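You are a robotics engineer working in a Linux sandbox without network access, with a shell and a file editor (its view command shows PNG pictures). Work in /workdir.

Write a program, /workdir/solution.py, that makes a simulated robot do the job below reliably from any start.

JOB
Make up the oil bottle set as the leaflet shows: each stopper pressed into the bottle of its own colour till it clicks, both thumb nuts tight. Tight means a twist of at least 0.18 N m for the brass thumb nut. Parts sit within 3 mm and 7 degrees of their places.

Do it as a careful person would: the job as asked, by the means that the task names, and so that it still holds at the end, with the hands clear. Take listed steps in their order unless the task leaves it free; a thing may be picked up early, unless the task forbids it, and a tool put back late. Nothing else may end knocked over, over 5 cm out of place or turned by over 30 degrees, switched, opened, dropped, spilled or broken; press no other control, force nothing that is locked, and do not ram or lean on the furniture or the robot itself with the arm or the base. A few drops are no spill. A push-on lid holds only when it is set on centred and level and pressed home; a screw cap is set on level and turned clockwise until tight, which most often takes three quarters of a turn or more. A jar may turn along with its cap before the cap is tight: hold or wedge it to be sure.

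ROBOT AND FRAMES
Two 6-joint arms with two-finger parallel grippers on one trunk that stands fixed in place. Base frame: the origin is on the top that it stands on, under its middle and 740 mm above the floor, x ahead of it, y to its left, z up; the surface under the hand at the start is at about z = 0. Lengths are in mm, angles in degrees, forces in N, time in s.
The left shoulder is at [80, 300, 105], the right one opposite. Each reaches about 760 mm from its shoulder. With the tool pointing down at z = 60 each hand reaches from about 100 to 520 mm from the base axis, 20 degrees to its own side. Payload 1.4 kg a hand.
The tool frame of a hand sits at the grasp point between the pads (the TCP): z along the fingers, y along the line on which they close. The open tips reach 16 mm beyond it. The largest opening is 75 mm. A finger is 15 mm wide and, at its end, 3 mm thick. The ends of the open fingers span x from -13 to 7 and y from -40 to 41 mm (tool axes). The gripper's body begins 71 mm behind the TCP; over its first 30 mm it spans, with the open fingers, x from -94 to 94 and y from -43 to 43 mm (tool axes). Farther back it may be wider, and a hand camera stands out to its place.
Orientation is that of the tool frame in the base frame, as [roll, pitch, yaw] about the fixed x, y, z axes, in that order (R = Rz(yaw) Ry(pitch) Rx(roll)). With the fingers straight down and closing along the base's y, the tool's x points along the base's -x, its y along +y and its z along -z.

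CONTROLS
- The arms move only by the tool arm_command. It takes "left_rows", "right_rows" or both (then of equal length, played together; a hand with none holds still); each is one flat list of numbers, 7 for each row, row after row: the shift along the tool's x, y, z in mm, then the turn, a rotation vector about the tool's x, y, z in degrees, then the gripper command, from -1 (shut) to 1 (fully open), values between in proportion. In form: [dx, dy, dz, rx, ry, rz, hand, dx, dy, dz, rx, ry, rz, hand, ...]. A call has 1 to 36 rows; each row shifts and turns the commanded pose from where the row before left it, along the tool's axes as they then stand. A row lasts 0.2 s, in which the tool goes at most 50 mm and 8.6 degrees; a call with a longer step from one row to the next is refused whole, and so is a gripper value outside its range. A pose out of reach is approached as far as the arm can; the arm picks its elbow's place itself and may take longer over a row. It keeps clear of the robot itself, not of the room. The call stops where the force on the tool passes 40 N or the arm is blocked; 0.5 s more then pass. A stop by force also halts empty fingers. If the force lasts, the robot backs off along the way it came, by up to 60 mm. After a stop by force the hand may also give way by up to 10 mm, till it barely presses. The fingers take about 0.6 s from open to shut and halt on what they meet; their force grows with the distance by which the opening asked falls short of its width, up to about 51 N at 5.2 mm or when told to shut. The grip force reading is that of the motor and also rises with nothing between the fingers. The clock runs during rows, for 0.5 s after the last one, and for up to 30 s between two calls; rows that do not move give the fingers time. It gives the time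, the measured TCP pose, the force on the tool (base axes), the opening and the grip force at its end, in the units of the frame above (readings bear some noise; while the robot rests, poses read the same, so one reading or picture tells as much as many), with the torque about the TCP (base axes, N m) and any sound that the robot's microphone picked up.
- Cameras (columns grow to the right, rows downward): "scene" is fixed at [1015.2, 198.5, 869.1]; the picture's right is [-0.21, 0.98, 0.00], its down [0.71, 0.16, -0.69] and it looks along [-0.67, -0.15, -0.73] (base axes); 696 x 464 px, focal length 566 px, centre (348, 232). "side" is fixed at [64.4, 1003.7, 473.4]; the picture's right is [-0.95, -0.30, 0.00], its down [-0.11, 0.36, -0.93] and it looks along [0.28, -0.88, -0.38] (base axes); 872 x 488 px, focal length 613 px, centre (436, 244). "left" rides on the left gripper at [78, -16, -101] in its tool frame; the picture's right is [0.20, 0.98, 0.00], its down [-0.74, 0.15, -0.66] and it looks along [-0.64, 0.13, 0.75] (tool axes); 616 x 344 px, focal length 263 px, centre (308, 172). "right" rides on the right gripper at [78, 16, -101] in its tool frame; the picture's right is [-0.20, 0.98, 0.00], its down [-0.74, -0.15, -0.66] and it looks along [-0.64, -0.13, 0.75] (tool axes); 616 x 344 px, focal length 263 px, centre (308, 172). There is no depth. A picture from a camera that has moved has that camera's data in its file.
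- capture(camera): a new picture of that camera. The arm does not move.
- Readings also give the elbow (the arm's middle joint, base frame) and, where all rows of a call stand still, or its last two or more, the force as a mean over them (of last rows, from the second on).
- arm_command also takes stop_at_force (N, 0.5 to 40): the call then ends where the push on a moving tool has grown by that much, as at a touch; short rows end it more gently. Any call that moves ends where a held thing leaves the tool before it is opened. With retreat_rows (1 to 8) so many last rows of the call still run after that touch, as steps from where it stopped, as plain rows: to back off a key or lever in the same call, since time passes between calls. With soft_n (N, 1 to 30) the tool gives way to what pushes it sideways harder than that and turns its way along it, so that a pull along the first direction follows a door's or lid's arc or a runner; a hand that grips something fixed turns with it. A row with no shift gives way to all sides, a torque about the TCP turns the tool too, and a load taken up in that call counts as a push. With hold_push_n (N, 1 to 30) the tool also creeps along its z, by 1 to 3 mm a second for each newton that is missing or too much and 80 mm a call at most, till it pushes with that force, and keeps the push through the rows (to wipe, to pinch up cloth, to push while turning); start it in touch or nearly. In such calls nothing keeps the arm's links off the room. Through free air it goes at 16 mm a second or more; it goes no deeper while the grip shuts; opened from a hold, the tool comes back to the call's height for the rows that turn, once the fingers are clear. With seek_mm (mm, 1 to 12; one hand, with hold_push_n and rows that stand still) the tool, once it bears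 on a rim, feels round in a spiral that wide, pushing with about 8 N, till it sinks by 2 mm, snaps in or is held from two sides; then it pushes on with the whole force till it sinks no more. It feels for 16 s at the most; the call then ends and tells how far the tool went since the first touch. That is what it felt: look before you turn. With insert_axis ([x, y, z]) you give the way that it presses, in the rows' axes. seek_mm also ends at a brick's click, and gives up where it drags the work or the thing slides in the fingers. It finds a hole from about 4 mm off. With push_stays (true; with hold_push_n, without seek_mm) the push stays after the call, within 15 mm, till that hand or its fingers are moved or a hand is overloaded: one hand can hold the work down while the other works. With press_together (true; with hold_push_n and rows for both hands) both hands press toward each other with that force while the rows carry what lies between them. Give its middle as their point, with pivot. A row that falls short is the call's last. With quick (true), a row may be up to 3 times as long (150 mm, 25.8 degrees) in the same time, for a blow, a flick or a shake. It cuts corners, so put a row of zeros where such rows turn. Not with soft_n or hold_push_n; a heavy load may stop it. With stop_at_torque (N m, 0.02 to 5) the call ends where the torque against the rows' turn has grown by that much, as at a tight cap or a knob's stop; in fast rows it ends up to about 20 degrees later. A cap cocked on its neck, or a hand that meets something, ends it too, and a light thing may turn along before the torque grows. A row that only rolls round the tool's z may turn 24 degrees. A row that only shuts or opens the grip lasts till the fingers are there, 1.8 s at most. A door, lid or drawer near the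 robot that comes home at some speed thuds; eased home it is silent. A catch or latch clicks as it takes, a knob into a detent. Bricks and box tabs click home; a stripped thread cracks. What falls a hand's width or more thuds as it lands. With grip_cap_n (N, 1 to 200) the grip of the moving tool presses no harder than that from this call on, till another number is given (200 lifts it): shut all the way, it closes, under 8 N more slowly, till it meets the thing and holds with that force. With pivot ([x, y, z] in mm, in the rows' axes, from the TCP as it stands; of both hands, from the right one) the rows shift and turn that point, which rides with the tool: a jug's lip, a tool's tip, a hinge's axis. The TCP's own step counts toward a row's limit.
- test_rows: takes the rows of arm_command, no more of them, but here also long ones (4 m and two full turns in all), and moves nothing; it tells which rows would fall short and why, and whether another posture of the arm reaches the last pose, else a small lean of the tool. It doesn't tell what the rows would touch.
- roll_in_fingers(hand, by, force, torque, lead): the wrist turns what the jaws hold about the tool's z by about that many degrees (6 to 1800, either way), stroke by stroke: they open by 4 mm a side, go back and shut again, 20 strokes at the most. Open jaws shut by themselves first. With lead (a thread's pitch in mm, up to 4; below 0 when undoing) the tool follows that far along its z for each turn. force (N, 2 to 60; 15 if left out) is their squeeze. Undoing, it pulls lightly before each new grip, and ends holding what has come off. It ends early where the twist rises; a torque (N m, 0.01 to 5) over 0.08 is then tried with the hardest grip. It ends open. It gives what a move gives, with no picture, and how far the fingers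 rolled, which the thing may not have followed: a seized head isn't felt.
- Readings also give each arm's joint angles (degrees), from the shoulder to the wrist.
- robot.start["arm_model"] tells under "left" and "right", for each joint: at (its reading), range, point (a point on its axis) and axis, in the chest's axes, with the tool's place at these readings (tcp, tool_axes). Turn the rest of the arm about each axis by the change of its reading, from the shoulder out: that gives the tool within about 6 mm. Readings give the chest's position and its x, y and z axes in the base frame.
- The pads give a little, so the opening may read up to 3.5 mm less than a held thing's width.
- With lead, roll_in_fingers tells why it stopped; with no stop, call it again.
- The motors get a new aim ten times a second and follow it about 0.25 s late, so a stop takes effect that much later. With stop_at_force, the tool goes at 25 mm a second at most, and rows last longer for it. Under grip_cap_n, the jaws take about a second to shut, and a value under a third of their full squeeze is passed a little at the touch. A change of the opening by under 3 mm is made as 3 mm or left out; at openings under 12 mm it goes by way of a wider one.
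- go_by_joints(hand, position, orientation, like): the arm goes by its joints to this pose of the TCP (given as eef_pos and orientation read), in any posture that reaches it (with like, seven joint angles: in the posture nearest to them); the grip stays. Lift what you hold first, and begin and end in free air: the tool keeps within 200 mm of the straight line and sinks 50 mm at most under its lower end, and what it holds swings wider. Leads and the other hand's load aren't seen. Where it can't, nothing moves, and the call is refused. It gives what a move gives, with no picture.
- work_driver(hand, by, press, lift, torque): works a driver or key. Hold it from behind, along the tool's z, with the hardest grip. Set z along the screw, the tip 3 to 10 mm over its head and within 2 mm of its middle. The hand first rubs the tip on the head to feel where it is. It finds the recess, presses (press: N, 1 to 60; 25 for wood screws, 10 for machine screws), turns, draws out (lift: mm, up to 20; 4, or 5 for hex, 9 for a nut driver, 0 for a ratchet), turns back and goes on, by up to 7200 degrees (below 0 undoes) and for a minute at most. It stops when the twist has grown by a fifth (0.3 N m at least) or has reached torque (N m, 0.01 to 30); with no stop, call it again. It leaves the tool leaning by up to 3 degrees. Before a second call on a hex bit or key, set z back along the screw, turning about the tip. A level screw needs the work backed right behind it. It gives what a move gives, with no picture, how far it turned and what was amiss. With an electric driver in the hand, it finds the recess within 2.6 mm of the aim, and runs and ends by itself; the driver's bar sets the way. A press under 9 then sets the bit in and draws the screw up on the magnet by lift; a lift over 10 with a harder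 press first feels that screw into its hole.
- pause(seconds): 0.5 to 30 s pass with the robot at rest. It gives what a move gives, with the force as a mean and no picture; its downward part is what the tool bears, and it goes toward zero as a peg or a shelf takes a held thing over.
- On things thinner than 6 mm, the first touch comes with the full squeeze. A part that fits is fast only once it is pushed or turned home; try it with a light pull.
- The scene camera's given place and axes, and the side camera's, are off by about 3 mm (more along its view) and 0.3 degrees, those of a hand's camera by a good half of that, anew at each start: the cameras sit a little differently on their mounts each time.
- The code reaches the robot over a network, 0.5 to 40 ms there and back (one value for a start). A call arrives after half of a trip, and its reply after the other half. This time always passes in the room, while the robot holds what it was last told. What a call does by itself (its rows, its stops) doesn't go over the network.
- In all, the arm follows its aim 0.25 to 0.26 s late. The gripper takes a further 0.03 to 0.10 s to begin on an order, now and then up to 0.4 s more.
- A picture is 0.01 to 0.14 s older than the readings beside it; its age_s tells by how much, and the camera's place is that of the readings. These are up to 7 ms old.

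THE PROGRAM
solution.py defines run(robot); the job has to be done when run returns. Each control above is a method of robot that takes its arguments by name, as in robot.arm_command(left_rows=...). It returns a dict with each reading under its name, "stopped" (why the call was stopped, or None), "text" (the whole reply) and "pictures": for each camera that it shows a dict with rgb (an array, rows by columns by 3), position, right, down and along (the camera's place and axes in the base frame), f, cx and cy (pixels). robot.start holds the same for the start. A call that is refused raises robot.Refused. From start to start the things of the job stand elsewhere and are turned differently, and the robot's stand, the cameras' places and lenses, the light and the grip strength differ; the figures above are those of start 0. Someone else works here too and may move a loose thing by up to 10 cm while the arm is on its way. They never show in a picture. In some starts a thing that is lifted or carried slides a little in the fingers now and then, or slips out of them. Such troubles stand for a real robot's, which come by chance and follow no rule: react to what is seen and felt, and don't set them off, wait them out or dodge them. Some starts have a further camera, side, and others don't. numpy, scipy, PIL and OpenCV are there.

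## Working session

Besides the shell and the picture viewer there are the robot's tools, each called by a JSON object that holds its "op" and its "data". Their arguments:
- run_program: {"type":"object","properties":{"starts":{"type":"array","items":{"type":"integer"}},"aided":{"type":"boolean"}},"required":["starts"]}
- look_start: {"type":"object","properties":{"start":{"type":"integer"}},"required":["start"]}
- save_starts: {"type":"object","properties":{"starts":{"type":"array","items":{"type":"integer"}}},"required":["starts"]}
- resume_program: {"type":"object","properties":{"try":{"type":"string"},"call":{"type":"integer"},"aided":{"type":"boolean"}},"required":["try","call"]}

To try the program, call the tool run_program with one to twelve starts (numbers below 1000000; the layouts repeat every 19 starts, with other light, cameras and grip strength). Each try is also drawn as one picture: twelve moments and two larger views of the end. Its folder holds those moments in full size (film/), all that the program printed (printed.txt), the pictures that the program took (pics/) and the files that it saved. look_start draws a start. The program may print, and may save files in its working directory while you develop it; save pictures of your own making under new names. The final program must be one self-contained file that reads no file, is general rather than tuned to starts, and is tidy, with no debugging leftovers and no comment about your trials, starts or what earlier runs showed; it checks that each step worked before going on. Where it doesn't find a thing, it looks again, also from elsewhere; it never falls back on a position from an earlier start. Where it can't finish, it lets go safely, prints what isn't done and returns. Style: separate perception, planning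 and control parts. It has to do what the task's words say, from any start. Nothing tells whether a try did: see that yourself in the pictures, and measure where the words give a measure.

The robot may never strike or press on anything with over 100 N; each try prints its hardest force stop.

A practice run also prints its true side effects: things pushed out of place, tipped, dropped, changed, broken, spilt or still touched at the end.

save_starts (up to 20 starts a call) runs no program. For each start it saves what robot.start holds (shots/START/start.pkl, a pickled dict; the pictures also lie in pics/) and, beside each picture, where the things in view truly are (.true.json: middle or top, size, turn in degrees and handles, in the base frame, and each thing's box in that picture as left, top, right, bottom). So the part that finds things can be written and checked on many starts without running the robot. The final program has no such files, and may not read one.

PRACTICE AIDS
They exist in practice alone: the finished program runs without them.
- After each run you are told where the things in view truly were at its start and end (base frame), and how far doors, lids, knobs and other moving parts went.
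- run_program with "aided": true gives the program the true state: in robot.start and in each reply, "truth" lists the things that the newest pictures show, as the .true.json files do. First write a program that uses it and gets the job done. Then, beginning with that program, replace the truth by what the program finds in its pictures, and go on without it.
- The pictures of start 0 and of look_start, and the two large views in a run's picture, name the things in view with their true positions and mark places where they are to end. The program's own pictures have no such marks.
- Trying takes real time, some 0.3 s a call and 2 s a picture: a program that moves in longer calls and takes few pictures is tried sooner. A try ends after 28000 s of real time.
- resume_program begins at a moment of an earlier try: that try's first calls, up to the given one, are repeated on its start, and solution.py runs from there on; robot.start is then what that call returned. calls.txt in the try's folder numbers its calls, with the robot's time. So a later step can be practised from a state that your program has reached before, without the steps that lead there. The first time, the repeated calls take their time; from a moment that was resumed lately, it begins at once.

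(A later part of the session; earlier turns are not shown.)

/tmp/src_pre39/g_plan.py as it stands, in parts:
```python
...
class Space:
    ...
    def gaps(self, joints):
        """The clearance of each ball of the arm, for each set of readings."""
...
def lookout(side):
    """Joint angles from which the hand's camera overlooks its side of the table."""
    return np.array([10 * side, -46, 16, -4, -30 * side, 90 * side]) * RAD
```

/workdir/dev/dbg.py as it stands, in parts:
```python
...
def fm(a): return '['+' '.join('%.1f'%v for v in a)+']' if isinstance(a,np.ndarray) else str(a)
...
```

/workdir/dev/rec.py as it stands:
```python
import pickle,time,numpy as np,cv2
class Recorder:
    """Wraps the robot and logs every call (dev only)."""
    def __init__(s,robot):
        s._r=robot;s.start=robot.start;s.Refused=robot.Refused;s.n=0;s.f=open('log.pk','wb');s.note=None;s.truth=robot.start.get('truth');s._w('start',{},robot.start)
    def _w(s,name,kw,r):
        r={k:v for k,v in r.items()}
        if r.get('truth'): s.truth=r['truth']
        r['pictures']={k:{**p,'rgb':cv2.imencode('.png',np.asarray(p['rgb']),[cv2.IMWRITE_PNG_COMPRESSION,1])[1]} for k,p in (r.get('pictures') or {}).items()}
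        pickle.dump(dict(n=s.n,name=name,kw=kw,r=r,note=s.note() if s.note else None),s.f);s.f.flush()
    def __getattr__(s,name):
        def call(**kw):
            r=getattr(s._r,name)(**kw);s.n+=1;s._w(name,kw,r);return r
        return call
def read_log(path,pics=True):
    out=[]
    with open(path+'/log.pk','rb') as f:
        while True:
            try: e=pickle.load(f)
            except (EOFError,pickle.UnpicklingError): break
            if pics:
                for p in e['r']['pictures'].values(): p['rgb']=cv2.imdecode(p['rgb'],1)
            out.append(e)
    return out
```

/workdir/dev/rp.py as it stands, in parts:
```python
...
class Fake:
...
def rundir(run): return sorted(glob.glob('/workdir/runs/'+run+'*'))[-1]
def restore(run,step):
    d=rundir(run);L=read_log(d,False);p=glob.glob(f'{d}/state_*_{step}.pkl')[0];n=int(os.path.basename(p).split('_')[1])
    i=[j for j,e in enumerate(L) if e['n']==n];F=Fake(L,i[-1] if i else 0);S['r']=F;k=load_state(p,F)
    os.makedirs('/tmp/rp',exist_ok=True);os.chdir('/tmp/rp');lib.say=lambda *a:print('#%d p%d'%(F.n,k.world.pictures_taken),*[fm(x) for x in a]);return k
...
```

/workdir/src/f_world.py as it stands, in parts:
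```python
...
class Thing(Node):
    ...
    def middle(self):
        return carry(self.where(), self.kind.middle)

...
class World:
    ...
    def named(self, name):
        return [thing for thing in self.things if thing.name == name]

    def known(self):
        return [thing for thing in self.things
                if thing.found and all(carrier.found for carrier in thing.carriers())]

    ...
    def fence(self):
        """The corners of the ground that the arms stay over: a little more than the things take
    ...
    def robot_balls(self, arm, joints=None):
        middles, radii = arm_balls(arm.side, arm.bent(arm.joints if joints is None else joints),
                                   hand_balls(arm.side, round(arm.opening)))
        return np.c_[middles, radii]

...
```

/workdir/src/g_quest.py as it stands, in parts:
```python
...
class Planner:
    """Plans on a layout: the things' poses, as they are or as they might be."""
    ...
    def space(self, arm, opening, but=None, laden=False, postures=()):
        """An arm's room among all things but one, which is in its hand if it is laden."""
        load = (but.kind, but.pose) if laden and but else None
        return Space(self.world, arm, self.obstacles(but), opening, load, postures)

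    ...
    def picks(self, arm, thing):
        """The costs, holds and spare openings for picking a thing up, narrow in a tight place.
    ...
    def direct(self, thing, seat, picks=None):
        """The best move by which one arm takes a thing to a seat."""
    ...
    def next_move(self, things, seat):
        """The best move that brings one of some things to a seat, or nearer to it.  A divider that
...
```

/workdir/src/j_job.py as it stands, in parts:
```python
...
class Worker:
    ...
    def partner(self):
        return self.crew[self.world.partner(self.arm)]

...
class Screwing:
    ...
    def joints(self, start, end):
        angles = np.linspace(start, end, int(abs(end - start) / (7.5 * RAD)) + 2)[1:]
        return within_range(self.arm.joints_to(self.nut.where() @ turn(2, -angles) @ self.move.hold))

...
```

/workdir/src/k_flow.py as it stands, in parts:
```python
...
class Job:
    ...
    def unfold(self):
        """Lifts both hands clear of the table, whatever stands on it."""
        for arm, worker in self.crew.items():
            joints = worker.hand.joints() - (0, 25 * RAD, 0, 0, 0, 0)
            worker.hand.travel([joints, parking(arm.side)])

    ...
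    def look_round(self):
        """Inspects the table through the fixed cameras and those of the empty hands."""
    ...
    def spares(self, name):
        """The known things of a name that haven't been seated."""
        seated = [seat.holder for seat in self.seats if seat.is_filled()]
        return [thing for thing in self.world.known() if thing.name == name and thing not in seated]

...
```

{"op": "run_program", "data": {"starts": [42,43,44,45], "aided": true}}

```text
start 42: the program ran to its end; ended at 2551 s after 1389 calls; force stops 0; side effects: none; picture: runs/039_start42/film.png
truly, at the start (base frame, mm): oak caddy middle [320.0, 42.0, 105.0], turned 2.0 degrees; pale divider middle [231.0, 315.0, 34.0], turned -90.0 degrees; dark divider middle [279.0, 315.0, 34.0], turned -90.0 degrees; oak handle middle [437.0, 343.0, 29.0], turned -93.0 degrees; green oil bottle middle [131.0, 131.0, 64.0], turned 2.0 degrees; cork drip collar middle [558.0, -93.0, 6.0], turned -20.0 degrees; black oil bottle middle [235.0, -381.0, 64.0], turned -9.0 degrees; cork drip collar middle [43.0, -162.0, 6.0], turned -132.0 degrees; white oil bottle middle [498.0, -293.0, 64.0], turned -111.0 degrees; cork drip collar middle [361.0, -294.0, 6.0], turned 175.0 degrees; blue oil bottle middle [487.0, 18.0, 64.0], turned -61.0 degrees; cork drip collar middle [261.0, -111.0, 6.0], turned -177.0 degrees; brass thumb nut middle [206.0, 198.0, 8.0], turned -56.0 degrees; brass thumb nut middle [263.0, 519.0, 8.0], turned 14.0 degrees; green stopper middle [456.0, 202.0, 14.0], turned 171.0 degrees; black stopper middle [518.0, 393.0, 14.0], turned 3.0 degrees
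truly, at the end (base frame, mm): oak caddy middle [270.0, 50.0, 105.0], turned 82.0 degrees; pale divider middle [270.0, 50.0, 38.0], turned -98.0 degrees; dark divider middle [269.0, 49.0, 38.0], turned 172.0 degrees; oak handle middle [269.0, 50.0, 191.0], turned 83.0 degrees; green oil bottle middle [238.0, 22.0, 74.0], turned -8.0 degrees; cork drip collar middle [303.0, 77.0, 106.0], turned 121.0 degrees; black oil bottle middle [245.0, 82.0, 74.0], turned 84.0 degrees; cork drip collar middle [297.0, 18.0, 106.0], turned 99.0 degrees; white oil bottle middle [296.0, 17.0, 74.0], turned -98.0 degrees; cork drip collar middle [238.0, 22.0, 107.0], turned 76.0 degrees; blue oil bottle middle [304.0, 77.0, 74.0], turned -97.0 degrees; cork drip collar middle [244.0, 82.0, 107.0], turned 147.0 degrees; brass thumb nut middle [281.0, 131.0, 205.0], turned 124.0 degrees; brass thumb nut middle [259.0, -31.0, 205.0], turned 130.0 degrees; black stopper middle [245.0, 82.0, 140.0], turned 113.0 degrees; white stopper middle [296.0, 17.0, 140.0], turned -179.0 degrees
Setback: the left arm was stopped in row 10 (left hand): the held thing left the tool; the commanded pose is now the measured one
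Setback: the right hand doesn't get to the collar
Setback: the right hand doesn't get to the collar
Setback: the right hand doesn't get to the collar
The set is made up.

start 43: the program ran to its end; ended at 2198 s after 1143 calls; force stops 0; side effects: none; picture: runs/039_start43/film.png
truly, at the start (base frame, mm): oak caddy middle [308.0, 50.0, 105.0], turned -91.0 degrees; pale divider middle [300.0, 248.0, 34.0], turned -92.0 degrees; dark divider middle [348.0, 246.0, 34.0], turned -92.0 degrees; oak handle middle [495.0, 280.0, 29.0], turned -90.0 degrees; green oil bottle middle [159.0, 89.0, 64.0], turned 11.0 degrees; cork drip collar middle [560.0, 55.0, 6.0], turned -155.0 degrees; black oil bottle middle [122.0, -127.0, 64.0], turned -27.0 degrees; cork drip collar middle [450.0, -315.0, 6.0], turned -20.0 degrees; white oil bottle middle [448.0, -110.0, 64.0], turned 109.0 degrees; cork drip collar middle [362.0, -137.0, 6.0], turned -76.0 degrees; blue oil bottle middle [438.0, -239.0, 64.0], turned -170.0 degrees; cork drip collar middle [310.0, -277.0, 6.0], turned 139.0 degrees; brass thumb nut middle [523.0, 424.0, 8.0], turned 71.0 degrees; brass thumb nut middle [193.0, 195.0, 8.0], turned -66.0 degrees; green stopper middle [160.0, 364.0, 13.0], turned 76.0 degrees; black stopper middle [346.0, 362.0, 14.0], turned -39.0 degrees
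truly, at the end (base frame, mm): oak caddy middle [303.0, 54.0, 105.0], turned -95.0 degrees; pale divider middle [304.0, 54.0, 38.0], turned -95.0 degrees; dark divider middle [304.0, 54.0, 38.0], turned 175.0 degrees; oak handle middle [303.0, 54.0, 191.0], turned -95.0 degrees; green oil bottle middle [337.0, 82.0, 74.0], turned -3.0 degrees; cork drip collar middle [279.0, 89.0, 106.0], turned -174.0 degrees; black oil bottle middle [331.0, 22.0, 74.0], turned -6.0 degrees; cork drip collar middle [331.0, 23.0, 106.0], turned 79.0 degrees; white oil bottle middle [277.0, 89.0, 74.0], turned 84.0 degrees; cork drip collar middle [337.0, 82.0, 106.0], turned -109.0 degrees; blue oil bottle middle [270.0, 27.0, 74.0], turned 85.0 degrees; cork drip collar middle [270.0, 28.0, 106.0], turned -135.0 degrees; brass thumb nut middle [296.0, -27.0, 205.0], turned -73.0 degrees; brass thumb nut middle [311.0, 136.0, 205.0], turned 14.0 degrees; green stopper middle [337.0, 82.0, 140.0], turned -172.0 degrees; black stopper middle [331.0, 22.0, 140.0], turned -160.0 degrees
The set is made up.

start 44: the program ran to its end; ended at 111 s after 55 calls; force stops 0; side effects: none; picture: runs/039_start44/film.png
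truly, at the start (base frame, mm): oak caddy middle [396.0, 256.0, 105.0], turned -89.0 degrees; pale divider middle [289.0, 471.0, 34.0], turned -92.0 degrees; dark divider middle [337.0, 470.0, 34.0], turned -92.0 degrees; oak handle middle [494.0, 514.0, 29.0], turned -74.0 degrees; green oil bottle middle [392.0, 5.0, 64.0], turned -141.0 degrees; cork drip collar middle [180.0, 230.0, 6.0], turned -83.0 degrees; black oil bottle middle [367.0, -123.0, 64.0], turned 115.0 degrees; cork drip collar middle [523.0, 98.0, 6.0], turned 54.0 degrees; white oil bottle middle [174.0, -81.0, 64.0], turned 91.0 degrees; cork drip collar middle [477.0, 20.0, 6.0], turned -26.0 degrees; blue oil bottle middle [280.0, -18.0, 64.0], turned -85.0 degrees; cork drip collar middle [508.0, -128.0, 6.0], turned 71.0 degrees; brass thumb nut middle [164.0, 476.0, 8.0], turned -62.0 degrees; brass thumb nut middle [516.0, 652.0, 8.0], turned 125.0 degrees; green stopper middle [225.0, 301.0, 13.0], turned -146.0 degrees; black stopper middle [546.0, 271.0, 14.0], turned -159.0 degrees
truly, at the end (base frame, mm): oak caddy middle [396.0, 256.0, 105.0], turned -89.0 degrees; pale divider middle [289.0, 471.0, 34.0], turned -92.0 degrees; dark divider middle [337.0, 470.0, 34.0], turned -92.0 degrees; oak handle middle [494.0, 514.0, 29.0], turned -74.0 degrees; green oil bottle middle [392.0, 5.0, 64.0], turned -141.0 degrees; cork drip collar middle [180.0, 230.0, 6.0], turned -83.0 degrees; black oil bottle middle [367.0, -123.0, 64.0], turned 115.0 degrees; cork drip collar middle [523.0, 98.0, 6.0], turned 54.0 degrees; white oil bottle middle [174.0, -81.0, 64.0], turned 91.0 degrees; cork drip collar middle [477.0, 20.0, 6.0], turned -26.0 degrees; blue oil bottle middle [280.0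, -18.0, 64.0], turned -85.0 degrees; cork drip collar middle [508.0, -128.0, 6.0], turned 71.0 degrees; brass thumb nut middle [164.0, 476.0, 8.0], turned -62.0 degrees; brass thumb nut middle [516.0, 652.0, 8.0], turned 125.0 degrees; green stopper middle [225.0, 301.0, 13.0], turned -146.0 degrees; black stopper middle [546.0, 271.0, 14.0], turned -159.0 degrees
Setback: no free way for the right arm
Setback: no free way for the right arm
Setback: no free way for the right arm
Setback: no free way for the right arm
Setback: no free way for the right arm
Setback: no free way for the right arm
Setback: no free way for the right arm
Not done: the pale divider isn't in place.
Not done: the dark divider isn't in place.
Not done: the black bottle isn't in place.
Not done: the green bottle isn't in place.
Not done: the blue bottle isn't in place.
Not done: the white bottle isn't in place.
Not done: the collar isn't in place.
Not done: the collar isn't in place.
Not done: the collar isn't in place.
Not done: the collar isn't in place.
Not done: the black stopper isn't in place.
Not done: the green stopper isn't in place.
Not done: the blue stopper isn't in place.
Not done: the white stopper isn't in place.
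Not done: the handle isn't in place.
Not done: the nut isn't in place.
Not done: the nut isn't in place.

start 45: the program ran to its end; ended at 827 s after 444 calls; force stops 0; side effects: none; picture: runs/039_start45/film.png
truly, at the start (base frame, mm): oak caddy middle [402.0, -244.0, 105.0], turned -151.0 degrees; pale divider middle [296.0, -16.0, 34.0], turned -90.0 degrees; dark divider middle [344.0, -16.0, 34.0], turned -90.0 degrees; oak handle middle [495.0, 37.0, 29.0], turned -110.0 degrees; green oil bottle middle [633.0, -351.0, 64.0], turned -36.0 degrees; cork drip collar middle [415.0, -578.0, 6.0], turned -139.0 degrees; black oil bottle middle [191.0, -661.0, 64.0], turned -106.0 degrees; cork drip collar middle [213.0, -361.0, 6.0], turned 26.0 degrees; white oil bottle middle [323.0, -571.0, 64.0], turned 108.0 degrees; cork drip collar middle [92.0, -472.0, 6.0], turned 23.0 degrees; blue oil bottle middle [316.0, -478.0, 64.0], turned 70.0 degrees; cork drip collar middle [553.0, -563.0, 6.0], turned 52.0 degrees; brass thumb nut middle [225.0, -172.0, 8.0], turned -146.0 degrees; brass thumb nut middle [144.0, 129.0, 8.0], turned 119.0 degrees; green stopper middle [264.0, 124.0, 14.0], turned 138.0 degrees; black stopper middle [396.0, 146.0, 14.0], turned -105.0 degrees
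truly, at the end (base frame, mm): oak caddy middle [402.0, -243.0, 105.0], turned -151.0 degrees; pale divider middle [402.0, -243.0, 38.0], turned -151.0 degrees; oak handle middle [495.0, 37.0, 29.0], turned -110.0 degrees; green oil bottle middle [444.0, -255.0, 74.0], turned 30.0 degrees; cork drip collar middle [445.0, -254.0, 106.0], turned -124.0 degrees; black oil bottle middle [393.0, -284.0, 74.0], turned -60.0 degrees; cork drip collar middle [393.0, -284.0, 107.0], turned 100.0 degrees; white oil bottle middle [414.0, -202.0, 74.0], turned 119.0 degrees; cork drip collar middle [92.0, -472.0, 6.0], turned 23.0 degrees; blue oil bottle middle [364.0, -232.0, 74.0], turned 120.0 degrees; cork drip collar middle [553.0, -563.0, 6.0], turned 52.0 degrees; brass thumb nut middle [225.0, -172.0, 8.0], turned -146.0 degrees; brass thumb nut middle [144.0, 129.0, 8.0], turned 119.0 degrees; green stopper middle [264.0, 124.0, 14.0], turned 138.0 degrees; black stopper middle [396.0, 146.0, 14.0], turned -105.0 degrees; white stopper middle [101.0, -68.0, 14.0], turned -123.0 degrees
Setback: the collar isn't where it was
Setback: no way found to take the next part to its place
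Setback: no way found to take the next part to its place
Setback: no way found to take the next part to its place
Setback: no way found to take the next part to its place
Setback: no way found to take the next part to its place
Setback: no way found to take the next part to its place
Not done: the collar isn't in place.
Not done: the collar isn't in place.
Not done: the black stopper isn't in place.
Not done: the green stopper isn't in place.
Not done: the blue stopper isn't in place.
Not done: the white stopper isn't in place.
Not done: the handle isn't in place.
Not done: the nut isn't in place.
Not done: the nut isn't in place.
```

```bash
cd /workdir; cat runs/039_start44/say.txt | cut -c1-200 | head -30; ls runs/039_start44; echo; grep -v "^[0-9]* #[0-9]* p[0-9]*    " runs/039_start45/say.txt | tail -22 | cut -c1-200; ls runs/039_start45/*.pkl
```

```text
23 #7 p3 winding 9 None
24 #7 p3 winding 4 None
24 #7 p3 SETBACK no free way for the right arm
38 #14 p8 winding 9 None
39 #14 p8 winding 4 None
39 #14 p8 SETBACK no free way for the right arm
55 #21 p13 winding 9 None
56 #21 p13 winding 4 None
56 #21 p13 SETBACK no free way for the right arm
72 #28 p18 winding 9 None
73 #28 p18 winding 4 None
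73 #28 p18 SETBACK no free way for the right arm
89 #35 p23 winding 9 None
90 #35 p23 winding 4 None
90 #35 p23 SETBACK no free way for the right arm
105 #42 p28 winding 9 None
105 #42 p28 winding 4 None
105 #42 p28 SETBACK no free way for the right arm
118 #49 p33 winding 9 None
119 #49 p33 winding 4 None
119 #49 p33 SETBACK no free way for the right arm
123 #55 p35 END
calls.txt
events2.pk
film
film.png
log.pk
ov
pics
printed.txt
say.txt
solution.py

430 #239 p114 == white bottle right 2.0 to caddy [-29.5 -30.0 9.0] hold [-7.9 -29.3 -29.3 -1.6 0.9 115.2]
437 #247 p117 gripped white bottle opening 24.3
465 #264 p127   gate 54 0 height 44.8
470 #268 p129   gate 34 0 height 23.8
474 #271 p131   down 1.0
488 #282 p136 == collar right 5.3 to black bottle [0.0 0.0 91.5] hold [-3.9 -9.5 -44.9 -1.7 1.7 15.2]
496 #291 p139 gripped collar opening 37.2
522 #306 p147   gate 36.5 0 height 36.0
530 #313 p151   gate 36.5 1 height 28.4
534 #316 p153   down -2.2
545 #325 p156 == collar right 9.3 to green bottle [0.0 0.0 91.5] hold [6.5 -24.4 29.5 -3.7 -2.1 14.3]
551 #334 p159 gripped collar opening 38.7
576 #351 p169   gate 36.5 0 height 26.0
580 #354 p171   down -1.7
593 #363 p174 SETBACK the collar isn't where it was
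611 #375 p180 SETBACK no way found to take the next part to its place
625 #385 p186 SETBACK no way found to take the next part to its place
639 #395 p192 SETBACK no way found to take the next part to its place
654 #405 p198 SETBACK no way found to take the next part to its place
668 #415 p204 SETBACK no way found to take the next part to its place
684 #425 p210 SETBACK no way found to take the next part to its place
706 #444 p219 END
runs/039_start45/state_106_2.pkl
runs/039_start45/state_13_0.pkl
runs/039_start45/state_13_s.pkl
runs/039_start45/state_149_3.pkl
runs/039_start45/state_193_4.pkl
runs/039_start45/state_235_5.pkl
runs/039_start45/state_278_6.pkl
runs/039_start45/state_321_7.pkl
runs/039_start45/state_359_8.pkl
runs/039_start45/state_52_1.pkl
```

```bash
cd /workdir; cat src/g_plan.py; cat dev/rp.py
```

```text
# ======================================================================
# Planning: room to move in, and ways through it
# ======================================================================
FAR = 45.0
STRIDE = 1.5 * RAD
JOINT_WEIGHTS = np.array([1.0, 1.0, 0.9, 0.6, 0.5, 0.35])


class Space:
    """The room that an arm has, with its fingers so far open and a load (kind, pose in the tool).

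    Obstacles are pairs of kind and pose.  The other arm is in any of some postures, or parked."""

    def __init__(self, world, arm, obstacles, opening, load=None, postures=()):
        self.arm, self.load, self.opening = arm, load, round(opening)
        self.random = np.random.default_rng(world.pictures_taken)
        self.most_lean = load[0].most_lean * RAD if load else 0
        self.held = hand_balls(arm.side, self.opening)
        self.tips = LINK_COUNT + np.flatnonzero(self.held[:, 2] > -10)
        if load:
            balls = load[0].balls
            self.held = np.vstack([self.held, np.c_[carry(load[1], balls[:, :3]), balls[:, 3]]])
        self.obstacles = [(kind, inverse(pose), carry(pose, kind.bounds)) for kind, pose in obstacles]
        other = world.partner(arm)
        self.balls = [MAST, foot_balls(other.side)]
        for joints in postures if len(postures) else [parking(other.side)]:
            balls = world.robot_balls(other, joints)
            self.balls.append(np.vstack([balls[:LINK_COUNT], balls[LINK_COUNT::2] + (0, 0, 0, 15)]))
        self.low, self.high = world.fence()
        self.work = load if load and load[0].size > 150 else None

    def around(self, kind, pose):
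        """From now on the arm's links keep clear of a thing that the hand is to hold there."""
        self.work = (kind, pose) if kind.size > 150 else None
        return self

    def clearance(self, joints):
        """How far the arm stays from everything at these readings, up to FAR."""
        shape, joints = joints.shape[:-1], joints.reshape(-1, 6)
        result = np.full(len(joints), -99.0)
        usable = np.flatnonzero(joint_room(joints) > 0)
        for part in np.array_split(usable, len(usable) // 500 + 1) if len(usable) else ():
            result[part] = self.gaps(joints[part]).min(1)
        return np.minimum(result, FAR).reshape(shape)

    def gaps(self, joints):
        """The clearance of each ball of the arm, for each set of readings."""
        middles, radii = arm_balls(self.arm.side, self.arm.bent(joints), self.held)
        middles = carry(self.arm.base(), middles)
        gaps = middles[..., 2] - radii
        gaps[:, self.tips] += 10
        walls = np.minimum(middles[..., :2] - self.low, self.high - middles[..., :2]).min(-1)
        gaps = np.minimum(gaps, walls - radii + 15)
        low, high = middles - (radii + FAR)[:, None], middles + (radii + FAR)[:, None]
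        lowest, highest = low.min(1), high.max(1)

        def near(points):
            least, most = points.min(0), points.max(0)
            rows = np.flatnonzero(((lowest < most) & (highest > least)).all(1))
            row, ball = np.nonzero(((low[rows] < most) & (high[rows] > least)).all(2))
            return rows[row], ball

        for kind, back, bounds in self.obstacles:
            at = near(bounds)
            gaps[at] = np.minimum(gaps[at], kind.distance(carry(back, middles[at])) - radii[at[1]])
        for balls in self.balls:
            at = near(np.vstack([balls[:, :3] - balls[:, 3:], balls[:, :3] + balls[:, 3:]]))
            apart = (cdist(middles[at], balls[:, :3]) - balls[:, 3]).min(1)
            gaps[at] = np.minimum(gaps[at], apart - radii[at[1]] - 10)
        if self.work:
            kind, pose = self.work
            pose = self.arm.tool_at(joints) @ pose if self.load else pose
            apart = kind.distance(carry(inverse(pose), middles[:, :LINK_COUNT])) - radii[:LINK_COUNT]
            gaps[:, :LINK_COUNT] = np.minimum(gaps[:, :LINK_COUNT], apart)
        own = np.concatenate([np.tile(foot_balls(self.arm.side)[:, :3], (len(joints), 1, 1)),
                              middles[:, :5]], 1)
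        bulk = LINK_COUNT + np.flatnonzero(self.held[:, 3] > 4)
        apart = np.linalg.norm(middles[:, bulk, None] - own[:, None], axis=-1).min(-1)
        gaps[:, bulk] = np.minimum(gaps[:, bulk], apart - radii[bulk] - 36)
        return np.c_[gaps, 4 + 2 * room_to_itself(self.arm.side, joints, self.opening)]

    def lean(self, joints):
        """By how much the load leans from upright."""
        return np.arccos(np.clip(self.arm.tool_at(joints)[..., 2, :3] @ self.load[1][:3, 2], -1, 1))


def joint_distance(first, second):
    return np.linalg.norm((first - second) * JOINT_WEIGHTS, axis=-1)


LIFTS = np.array([(0, -1, 0, 0, 0, 0), (0, 0, -1, 0, 0, 0), (0, -1, 0.7, 0, 0, 0),
                  (0, -0.4, -0.8, 1.2, 0, 0)])


def within_range(joints, room=0.1 * RAD):
    return np.clip(joints, JOINT_LOW + room, JOINT_HIGH - room)


def stations(ends, count, width, random):
    """Joint angles that a way might pass: some lifted off its ends, and some at random."""
    lifts = np.vstack([LIFTS * size * RAD for size in (5, 11, 19, 30)])
    part = np.clip(random.uniform(-0.3, 1.3, (count, 1)), 0, 1)
    scatter = random.normal(size=(count, 6)) * random.uniform(0, width * RAD, (count, 1))
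    scatter += LIFTS[random.integers(0, 4, count)] * random.uniform(0, 2 * width * RAD, (count, 1))
    return within_range(np.vstack([ends[0] + lifts, ends[1] + lifts,
                                   ends[0] + (ends[1] - ends[0]) * part + scatter]), 1.5 * RAD)


def shortest_way(want, nodes):
    """The shortest way from the first node to the second, by way of others, that lacks no room."""
    lengths = joint_distance(nodes[:, None], nodes)
    costs, checked = lengths + 0.08, set()
    for _ in range(100):
        total, before = dijkstra(costs, indices=0, return_predecessors=True)
        if not np.isfinite(total[1]):
            break
        route = [1]
        while route[0] != 0:
            route.insert(0, before[route[0]])
        for edge in sorted(set(zip(route[:-1], route[1:])) - checked):
            joints = np.linspace(*nodes[list(edge)], int(lengths[edge] / STRIDE) + 3)
            lack = want(joints)
            if lack.max() > 0:
                away = joint_distance(nodes, joints[lack.argmax()])
                costs += 0.15 * (away[:, None] + away < 1.02 * lengths)
                costs[edge] = costs[edge[::-1]] = np.inf
                break
            checked.add(edge)
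        else:
            return nodes[route[1:]]
    return None


def free_parts(want, starts, targets):
    """What part of each straight line in joint space can be gone before room is lacking."""
    strides = STRIDE / np.maximum(joint_distance(starts, targets), STRIDE)
    gone, going = np.zeros(len(starts)), np.ones(len(starts), bool)
    while going.any():
        ahead = np.minimum(gone + strides, 1)
        going[going] = want((starts + (targets - starts) * ahead[:, None])[going]) <= 0
        gone[going] = ahead[going]
        going &= gone < 1
    return gone


def winding_way(want, ends, random):
    """A way that is found by growing chains of joint angles from both ends, till two meet."""
    trees = [[ends[:1]], [ends[1:]]]
    for own, other in [trees, trees[::-1]] * 20:
        tips, aims = (np.array([chain[-1] for chain in tree]) for tree in (own, other))
        meet = np.argsort(joint_distance(aims[:, None], tips).min(1)
                          * random.uniform(1, 3, len(aims)))[:6]
        scatter = random.normal(size=(40, 6)) * (np.ptp(ends, axis=0) / 2 + 35 * RAD)
        targets = np.vstack([aims[meet], ends.mean(0) + scatter])
        nearest = joint_distance(targets[:, None], tips).argmin(1)
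        starts, level = tips[nearest], slice(-20, None)
        targets[level, 3] = starts[level, 1:4].sum(1) - targets[level, 1:3].sum(1)
        targets[level, 4] = starts[level, 4]
        gone = free_parts(want, starts, targets)
        for k in np.flatnonzero(gone[:len(meet)] == 1):
            chain = np.vstack([own[nearest[k]], other[meet[k]][::-1]])
            chain = chain if own is trees[0] else chain[::-1]
            way = shortest_way(want, np.vstack([ends, chain[1:-1]]))
            return chain[1:] if way is None else way
        reached = starts + (targets - starts) * 0.8 * gone[:, None]
        own += [np.vstack([own[nearest[k]], reached[k]])
                for k in np.flatnonzero(joint_distance(starts, reached) > STRIDE)]
    return None


def find_way(space, start, goal):
    """Waypoints in joint space that lead to the goal with room to spare; None if none is found."""
    ends = np.array([start, goal])
    at_ends = space.gaps(ends)
    at_ends = np.minimum(at_ends - 1, at_ends * 0.8)
    least_room = min(joint_room(ends).min(), 0) - 0.1 * RAD
    most_lean = max(space.most_lean, space.lean(ends).max() + 2 * RAD) if space.most_lean else 0

    def lacking(margin, joints):
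        """How much room is lacking at each of these joint angles; near the ends less will do."""
        away = joint_distance(joints[:, None], ends)[..., None] / RAD
        lack = (np.minimum(margin, (at_ends + 0.6 * away).min(1)) - space.gaps(joints)).max(1)
        lack = np.maximum(lack, (least_room - joint_room(joints)) / RAD)
        return np.maximum(lack, (space.lean(joints) - most_lean) / RAD) if most_lean else lack

    for margin, count, width in ((22, 0, 0), (22, 200, 14), (15, 600, 25), (9, 900, 30), (4, 999, 15)):
        want, nodes = functools.partial(lacking, margin), stations(ends, count, width, space.random)
        way = shortest_way(want, np.vstack([ends, nodes[lacking(margin + 4, nodes) < 0][:160]]))
        if way is None and margin < 12:
            way = winding_way(want, ends, space.random)
            say("winding", margin, None if way is None else len(way))
        if way is not None:
            return way
    return None


def parking(side):
    """Joint angles at which an arm is high out of the other one's way."""
    return np.array([20 * side, -25, -25, -10, 0, 0]) * RAD


def facing(side, place):
    """Joint angles at which the hand's camera roughly faces a place on the table."""
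    ahead, aside = place[0] - 60, place[1] - 300 * side
    return np.array([np.arctan2(aside, max(ahead, 60)), (np.hypot(ahead, aside) - 380) / 400,
                     0.1, -0.4, 0, 0])


def lookout(side):
    """Joint angles from which the hand's camera overlooks its side of the table."""
    return np.array([10 * side, -46, 16, -4, -30 * side, 90 * side]) * RAD
from dbg import *
from rec import read_log
import glob,dbg
class Fake:
    class Refused(Exception): pass
    def __init__(s,L,n): s.L=L;s.i=n;s.start=L[0]['r'];s.n=n
    def __getattr__(s,name):
        def call(**kw):
            s.i+=1;s.n+=1;e=s.L[s.i];assert e['name']==name,(e['name'],name,s.i);r=dict(e['r'])
            r['pictures']={k:{**p,'rgb':cv2.imdecode(p['rgb'],1)} for k,p in r['pictures'].items()};return r
        return call
def rundir(run): return sorted(glob.glob('/workdir/runs/'+run+'*'))[-1]
def restore(run,step):
    d=rundir(run);L=read_log(d,False);p=glob.glob(f'{d}/state_*_{step}.pkl')[0];n=int(os.path.basename(p).split('_')[1])
    i=[j for j,e in enumerate(L) if e['n']==n];F=Fake(L,i[-1] if i else 0);S['r']=F;k=load_state(p,F)
    os.makedirs('/tmp/rp',exist_ok=True);os.chdir('/tmp/rp');lib.say=lambda *a:print('#%d p%d'%(F.n,k.world.pictures_taken),*[fm(x) for x in a]);return k
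def aims(run):
    L=read_log(rundir(run),False);W={h:Arm(Belief(),h,L[0]['r']) for h in SIDES};A={h:W[h].reading.copy() for h in SIDES};out=[]
    for e in L[1:]:
        if e['name']!='arm_command': continue
        for h in SIDES:
            if h+'_rows' in e['kw']:
                Q=[]
                for r in np.reshape(e['kw'][h+'_rows'],(-1,7)): A[h]=nudged(A[h],np.r_[r[3:6]*RAD,r[:3]]);Q.append(joints_for(SIDES[h],A[h]))
                W[h].read(e['r']);out.append((e['n'],h,np.array(Q),joints_for(SIDES[h],W[h].reading),W[h].force,W[h].torque,e['r']))
                if e['r']['stopped']: A[h]=W[h].reading.copy()
    return out
```

View /workdir/runs/039_start44/film.png

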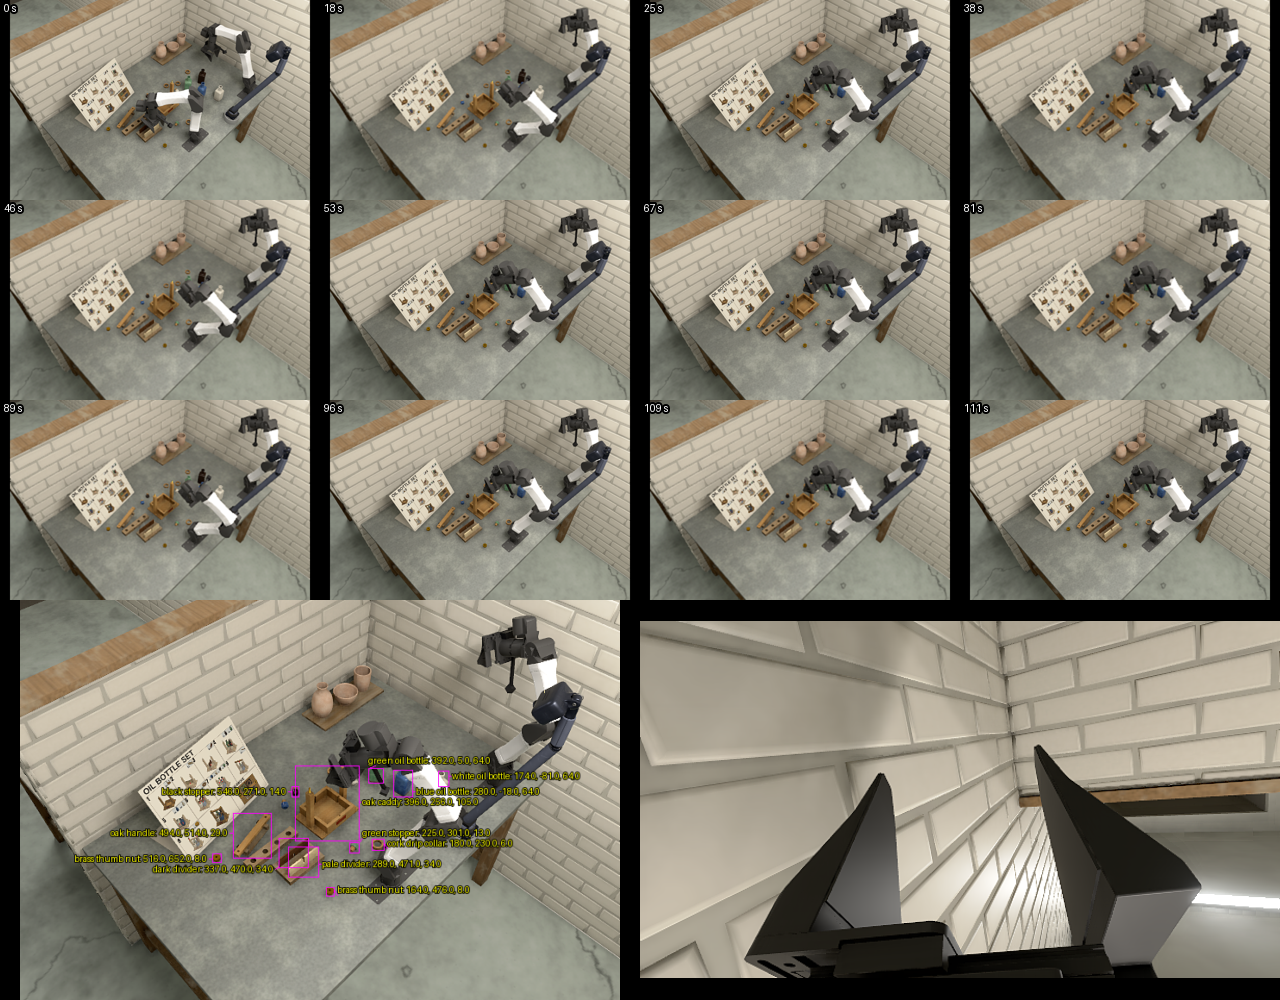

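```bash
cd /workdir/dev; cat > /tmp/t1.py <<'EOF'
import sys; sys.path.insert(0,'/workdir/dev')
from rp import *
L=read_log(rundir('039_start44'),False);F=Fake(L,0);S['r']=F
os.makedirs('/tmp/rp',exist_ok=True);os.chdir('/tmp/rp');lib.say=lambda *a:print(*[fm(x) for x in a])
j=Job(F);S['w']=w=j.world;j.unfold()
try: j.look_round()
except Exception as e: print(e)
print(w.fence(),[(t.name,t.middle()[:2].round()) for t in w.known()][:30])
a=w.arms['right'];sp=Planner(w).space(a,75,None,True,[w.partner(a).joints])
J=np.linspace(j.crew[a].hand.joints(),lookout(-1),9);g=sp.gaps(J);print(g.min(1).round(),g.argmin(1))
for q in J[[0,4,8]]:
    b=w.robot_balls(a,q);print((b[:,1]-b[:,3]).min())
EOF
python /tmp/t1.py 2>&1 | tail -12 | cut -c1-900
```

```text
winding 9 None
winding 4 None
no free way for the right arm
((-220, np.float64(-481.84518945231116)), (np.float64(650.0), np.float64(800.0273369565118))) [('caddy', array([391., 254.])), ('rack', array([309., 470.])), ('rest', array([490., 512.])), ('block', array([411., 498.])), ('leaflet', array([713., 540.])), ('pale divider', array([285., 471.])), ('dark divider', array([333., 469.])), ('handle', array([490., 512.])), ('black bottle', array([  67., -352.])), ('green bottle', array([384.,   2.])), ('blue bottle', array([271., -16.])), ('collar', array([174., 230.])), ('collar', array([516.,  96.])), ('collar', array([470.,  18.])), ('nut', array([160., 476.])), ('nut', array([513., 650.])), ('black stopper', array([540., 268.])), ('green stopper', array([220., 301.])), ('white stopper', array([423.,  81.]))]
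[-9. -8. -8. -7. -7. -6. -6. -6. -5.] [0 0 0 0 0 0 0 0 0]
-432.12068302561136
-387.8853896779468
-361.5187692433592
```

View /workdir/runs/039_start45/film.png

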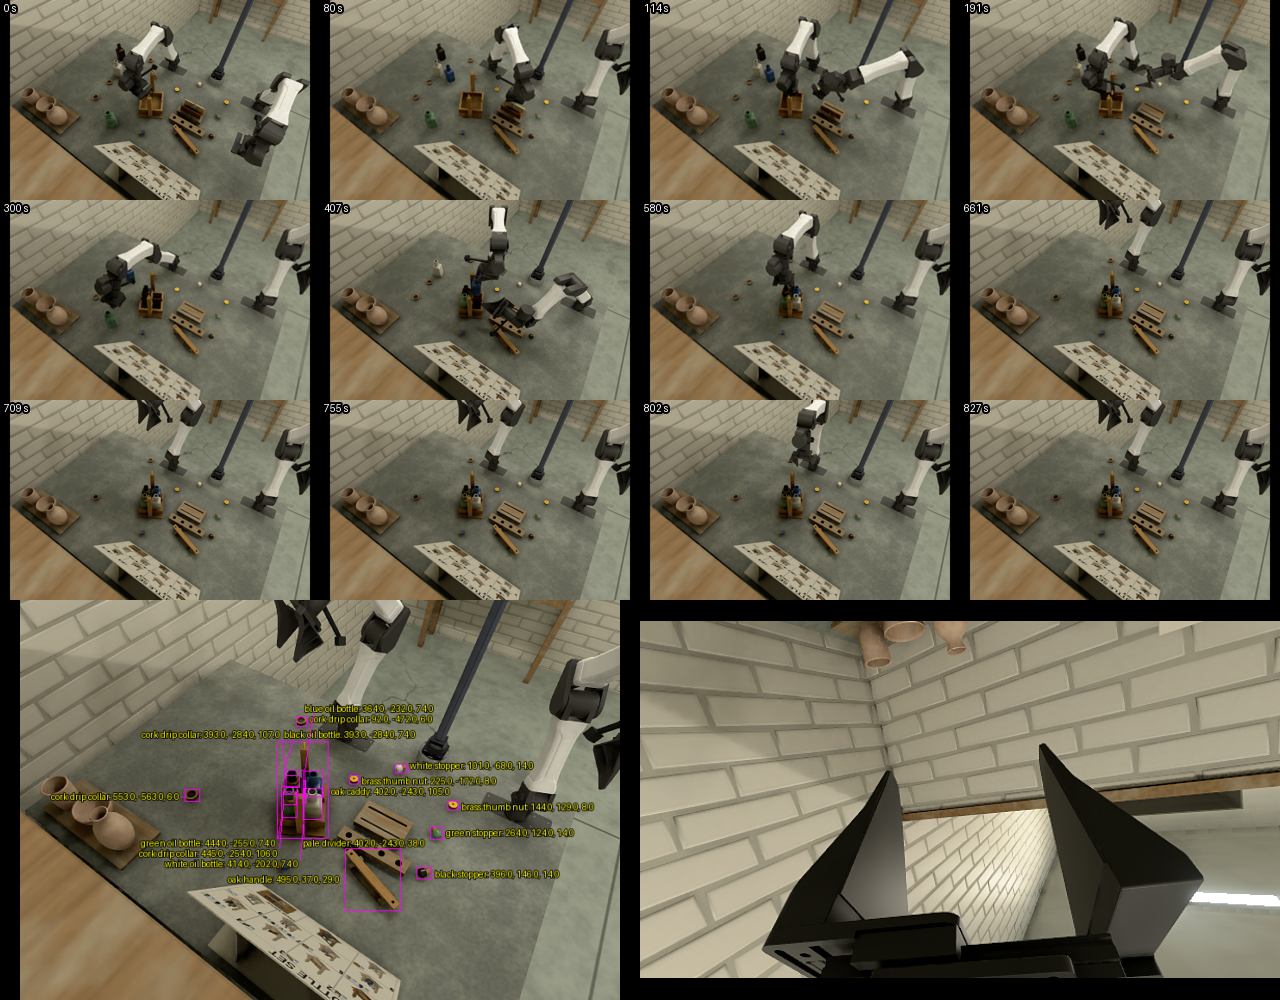

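```bash
cd /workdir/dev; cat > /tmp/t2.py <<'EOF'
import sys; sys.path.insert(0,'/workdir/dev')
from rp import *
j=restore('039_start45','8');w=j.world
def show(): print([(t.found,t.met,t.middle().round(),t.parent and t.parent.name,round(t.credit,1)) for t in w.named('collar')])
show();print(w.fence(),w.blanks)
for t in j.spares('collar'):
    p=Planner(w);print(t.middle().round(),{a.name:p.picks(a,t)[0].min().round(1) for a in p.arms},p.direct(t,j.seats[8]).cost,p.next_move([t],j.seats[8]).cost)
EOF
python /tmp/t2.py 2>&1 | tail -12 | cut -c1-900; cat ../src/c_arm.py | sed -n 1,150p
```

```text
[(True, True, array([ 390., -284.,  106.]), 'black bottle', 1.0), (True, True, array([ 442., -253.,  106.]), 'green bottle', 1.0), (True, True, array([540., 663.,  20.]), None, 1.0), (True, True, array([-56., 601.,  20.]), None, 1.0)]
((-220, np.float64(-430.0)), (np.float64(654.3496530135034), np.float64(812.5526841750946))) []
[540. 663.  20.] {'left': np.float64(inf), 'right': np.float64(inf)} inf inf
[-56. 601.  20.] {'left': np.float64(17.3), 'right': np.float64(inf)} 22.5293552504004 22.5293552504004
# ======================================================================
# The arms' geometry
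# ======================================================================
SIDES = {"left": 1, "right": -1}
JOINT_AXES = (2, 1, 1, 1, 0, 2)
JOINT_POINTS = np.array([[60, 0, 0], [80, 0, 105], [80, 0, 369.05], [325, 0, 429],
                         [325, 0, 355], [325, 0, 355]])
TOOL_AT_ZERO = frame(np.diag([-1.0, 1.0, -1.0]), (281, 0, 188.7))
JOINT_LOW = np.array([-148, -88, -62, -178, -88, -118]) * RAD
JOINT_HIGH = np.array([148, 118, 85, -2, 88, 118]) * RAD
STIFFNESS = np.array([80, 80, 80, 10, 10, 10])
LINK_MASSES = ((1, (80, 0, 240), 1.2), (2, (210, 0, 415), 1.0), (3, (335, 0, 400), 0.45),
               (4, (325, 0, 340), 0.4), (5, (320, 0, 270), 0.7))


def link_poses(side, joints):
    """How far each link is moved from its place at zero angles."""
    pose, poses = shift(y=300 * side), []
    for k, (axis, point) in enumerate(zip(JOINT_AXES, JOINT_POINTS)):
        step = turn(axis, joints[..., k])
        step[..., :3, 3] = point - step[..., :3, :3] @ point
        pose = pose @ step
        poses.append(pose)
    return poses


def tool_pose(side, joints):
    return link_poses(side, joints)[-1] @ TOOL_AT_ZERO


def joints_for(side, pose):
    """The joint angles for a tool pose, whatever their ranges; NaN out of reach."""
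    wrist = carry(pose @ inverse(TOOL_AT_ZERO), JOINT_POINTS[5]) - (60, 300 * side, 0)
    swing = np.arctan2(wrist[..., 1], wrist[..., 0])
    rest = (turn(2, -swing) @ pose @ inverse(TOOL_AT_ZERO))[..., :3, :3]
    pitch = np.arctan2(rest[..., 0, 2], rest[..., 2, 2])
    out = np.hypot(wrist[..., 0], wrist[..., 1]) + 74 * np.sin(pitch) - 20
    up = wrist[..., 2] + 74 * np.cos(pitch) - 105
    upper, fore = 264.05, np.hypot(245, 59.95)
    bend = (out ** 2 + up ** 2 - upper ** 2 - fore ** 2) / (2 * upper * fore)
    bend = np.arccos(np.where(np.abs(bend) < 1.02, bend, np.nan).clip(-1, 1))
    lift = np.arctan2(out, up) - np.arctan2(fore * np.sin(bend), upper + fore * np.cos(bend))
    elbow = bend - np.arctan2(245, 59.95)
    return np.stack([swing, lift, elbow, wrapped(pitch - lift - elbow + 1.5) - 1.5,
                     np.arcsin(np.clip(-rest[..., 1, 2], -1, 1)),
                     np.arctan2(rest[..., 1, 0], rest[..., 1, 1])], -1)


def joint_room(joints):
    """The least distance of a joint from the end of its range, or of the wrist from the first
    joint's axis; far below zero out of reach."""
    room = np.minimum(joints - JOINT_LOW, JOINT_HIGH - joints).min(-1)
    lift, fore, pitch = np.moveaxis(np.cumsum(joints[..., 1:4], -1), -1, 0)
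    out = 20 + 264 * np.sin(lift) + 245 * np.cos(fore) + 60 * np.sin(fore) - 74 * np.sin(pitch)
    return np.nan_to_num(np.minimum(room, (out - 45) / 300), nan=-9)


def joint_effects(side, joints):
    """The tool's step, in its own axes, for a turn of each joint."""
    links = link_poses(side, joints)
    back = inverse(links[-1] @ TOOL_AT_ZERO)
    return np.stack([adjoint(back @ link @ shift(*point))[:, axis]
                     for link, axis, point in zip(links, JOINT_AXES, JOINT_POINTS)], 1)


def weight_torques(side, joints):
    """The torque of the arm's own weight at each joint, in N m."""
    links = link_poses(side, joints)
    torques = np.zeros(joints.shape)
    total = moment = 0
    for k, place, mass in LINK_MASSES[::-1]:
        total, moment = total + mass, moment + mass * carry(links[k], place)
        lever = moment - total * carry(links[k], JOINT_POINTS[k])
        axis = links[k][..., :3, JOINT_AXES[k]]
        torques[..., k] = 0.00981 * (axis[..., 1] * lever[..., 0] - axis[..., 0] * lever[..., 1])
    return torques


def giving_way(side, joints, force):
    """How far the soft joints give way to a force (N) on the tool."""
    links = link_poses(side, joints)
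    tip = carry(links[-1], TOOL_AT_ZERO[:3, 3])
    return np.stack([dot(link[..., :3, axis], np.cross(tip - carry(link, point), force) / 1000)
                     for link, axis, point in zip(links, JOINT_AXES, JOINT_POINTS)], -1) / STIFFNESS


def finger_corners(opening, side):
    """The corners of one finger in the tool's axes."""
    return np.array([(x, side * (opening / 2 + y), z) for x, inner, outer, z in (
        (7, 0, 2.5, 12), (-5, 0, 2.5, 12), (7, 1, 6, -16), (-30, 1, 6, -16),
        (7, 3, 23, -54), (-62, 3, 23, -54), (7, 3, 23, -72), (-62, 3, 23, -72))
        for y in (inner, outer)])


def gripper_solids(opening):
    """What of the gripper blocks its own camera's view."""
    reach = max(opening / 2 + 23, 44)
    return [Solid(finger_corners(opening, -1)), Solid(finger_corners(opening, 1)),
            Solid(corners((-90, -reach, -90), (7, reach, -66)))]


def chain_of_balls(start, end, count, radius):
    return np.c_[np.linspace(start, end, count), np.full(count, radius)]


LINK_BALLS = (
    (1, chain_of_balls((80, 0, 140), (80, 0, 369), 7, 48)),
    (2, np.vstack([chain_of_balls((100, 0, 400), (140, 0, 429), 2, 50),
                   chain_of_balls((180, 0, 429), (325, 0, 429), 5, 45)])),
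    (3, np.array([(375, 0, 400, 40), (375, 0, 355, 42), (395, 0, 355, 42)])),
    (4, np.array([(325, 0, 355, 42)])))
LINK_COUNT = sum(len(balls) for _, balls in LINK_BALLS)


def foot_balls(side):
    return chain_of_balls((60, 300 * side, 25), (60, 300 * side, 105), 3, 42)


@functools.lru_cache(64)
def hand_balls(side, opening):
    """Balls (middle, radius) that cover a hand, in the tool's axes, with a little to spare."""
    balls = [chain_of_balls((-44, 0, -105), (-44, 0, -140), 3, 33), [(-82, 0, -95, 19)],
             chain_of_balls((-8, -4 * side, -132), (68, -15 * side, -116), 14, 5.5),
             [(82, -17 * side, -105, 26)]]
    balls += [chain_of_balls((-81, y, -76), (-3, y, -76), 5, 15) for y in (-32, -11, 11, 32)]
    for z, back, half, count in ((13.5, -4, 1.6, 4), (7, -8, 2.2, 4), (0, -13, 2.8, 5),
                                 (-8, -19, 3.4, 5), (-17, -25, 4.5, 5), (-28, -33, 7, 4),
                                 (-41, -42, 10, 4), (-57, -85, 13, 6)):
        y = opening / 2 + half - 0.04 * z
        balls += [chain_of_balls((8 - half, s * y, z), (back, s * y, z), count, half) for s in (-1, 1)]
    return np.vstack(balls)


def arm_balls(side, joints, held):
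    """The middles and radii of the balls over an arm's links and of those that its tool holds."""
    links = link_poses(side, joints)
    parts = [(links[k], balls) for k, balls in LINK_BALLS] + [(links[5] @ TOOL_AT_ZERO, held)]
    return (np.concatenate([carry(pose, balls[:, :3]) for pose, balls in parts], -2),
            np.concatenate([balls[:, 3] for _, balls in parts]))


def room_to_itself(side, joints, opening):
    """How far a hand stays from where the robot holds it off the arms' bases and its upper arm."""
    links, balls = link_poses(side, joints), hand_balls(side, opening)
    balls = balls[(balls[:, 3] > 6) | (balls[:, 2] > 10)]
    hand, radii = links[5] @ TOOL_AT_ZERO, balls[:, 3] - 12 * (balls[:, 0] > 80)
    bases = np.abs(np.abs(carry(hand, balls[:, :3]) - (60, 0, 0)) - (0, 300, 0)) - (36, 104, 60)
    upper = np.abs(carry(inverse(links[1]) @ hand, balls[:, :3]) - (80, 0, 235)) - (0, 0, 135)
    return np.minimum(*[(np.linalg.norm(np.maximum(out, 0), axis=-1) - radii).min(-1) - margin
                        for out, margin in ((bases, 5), (upper, 49))])
```

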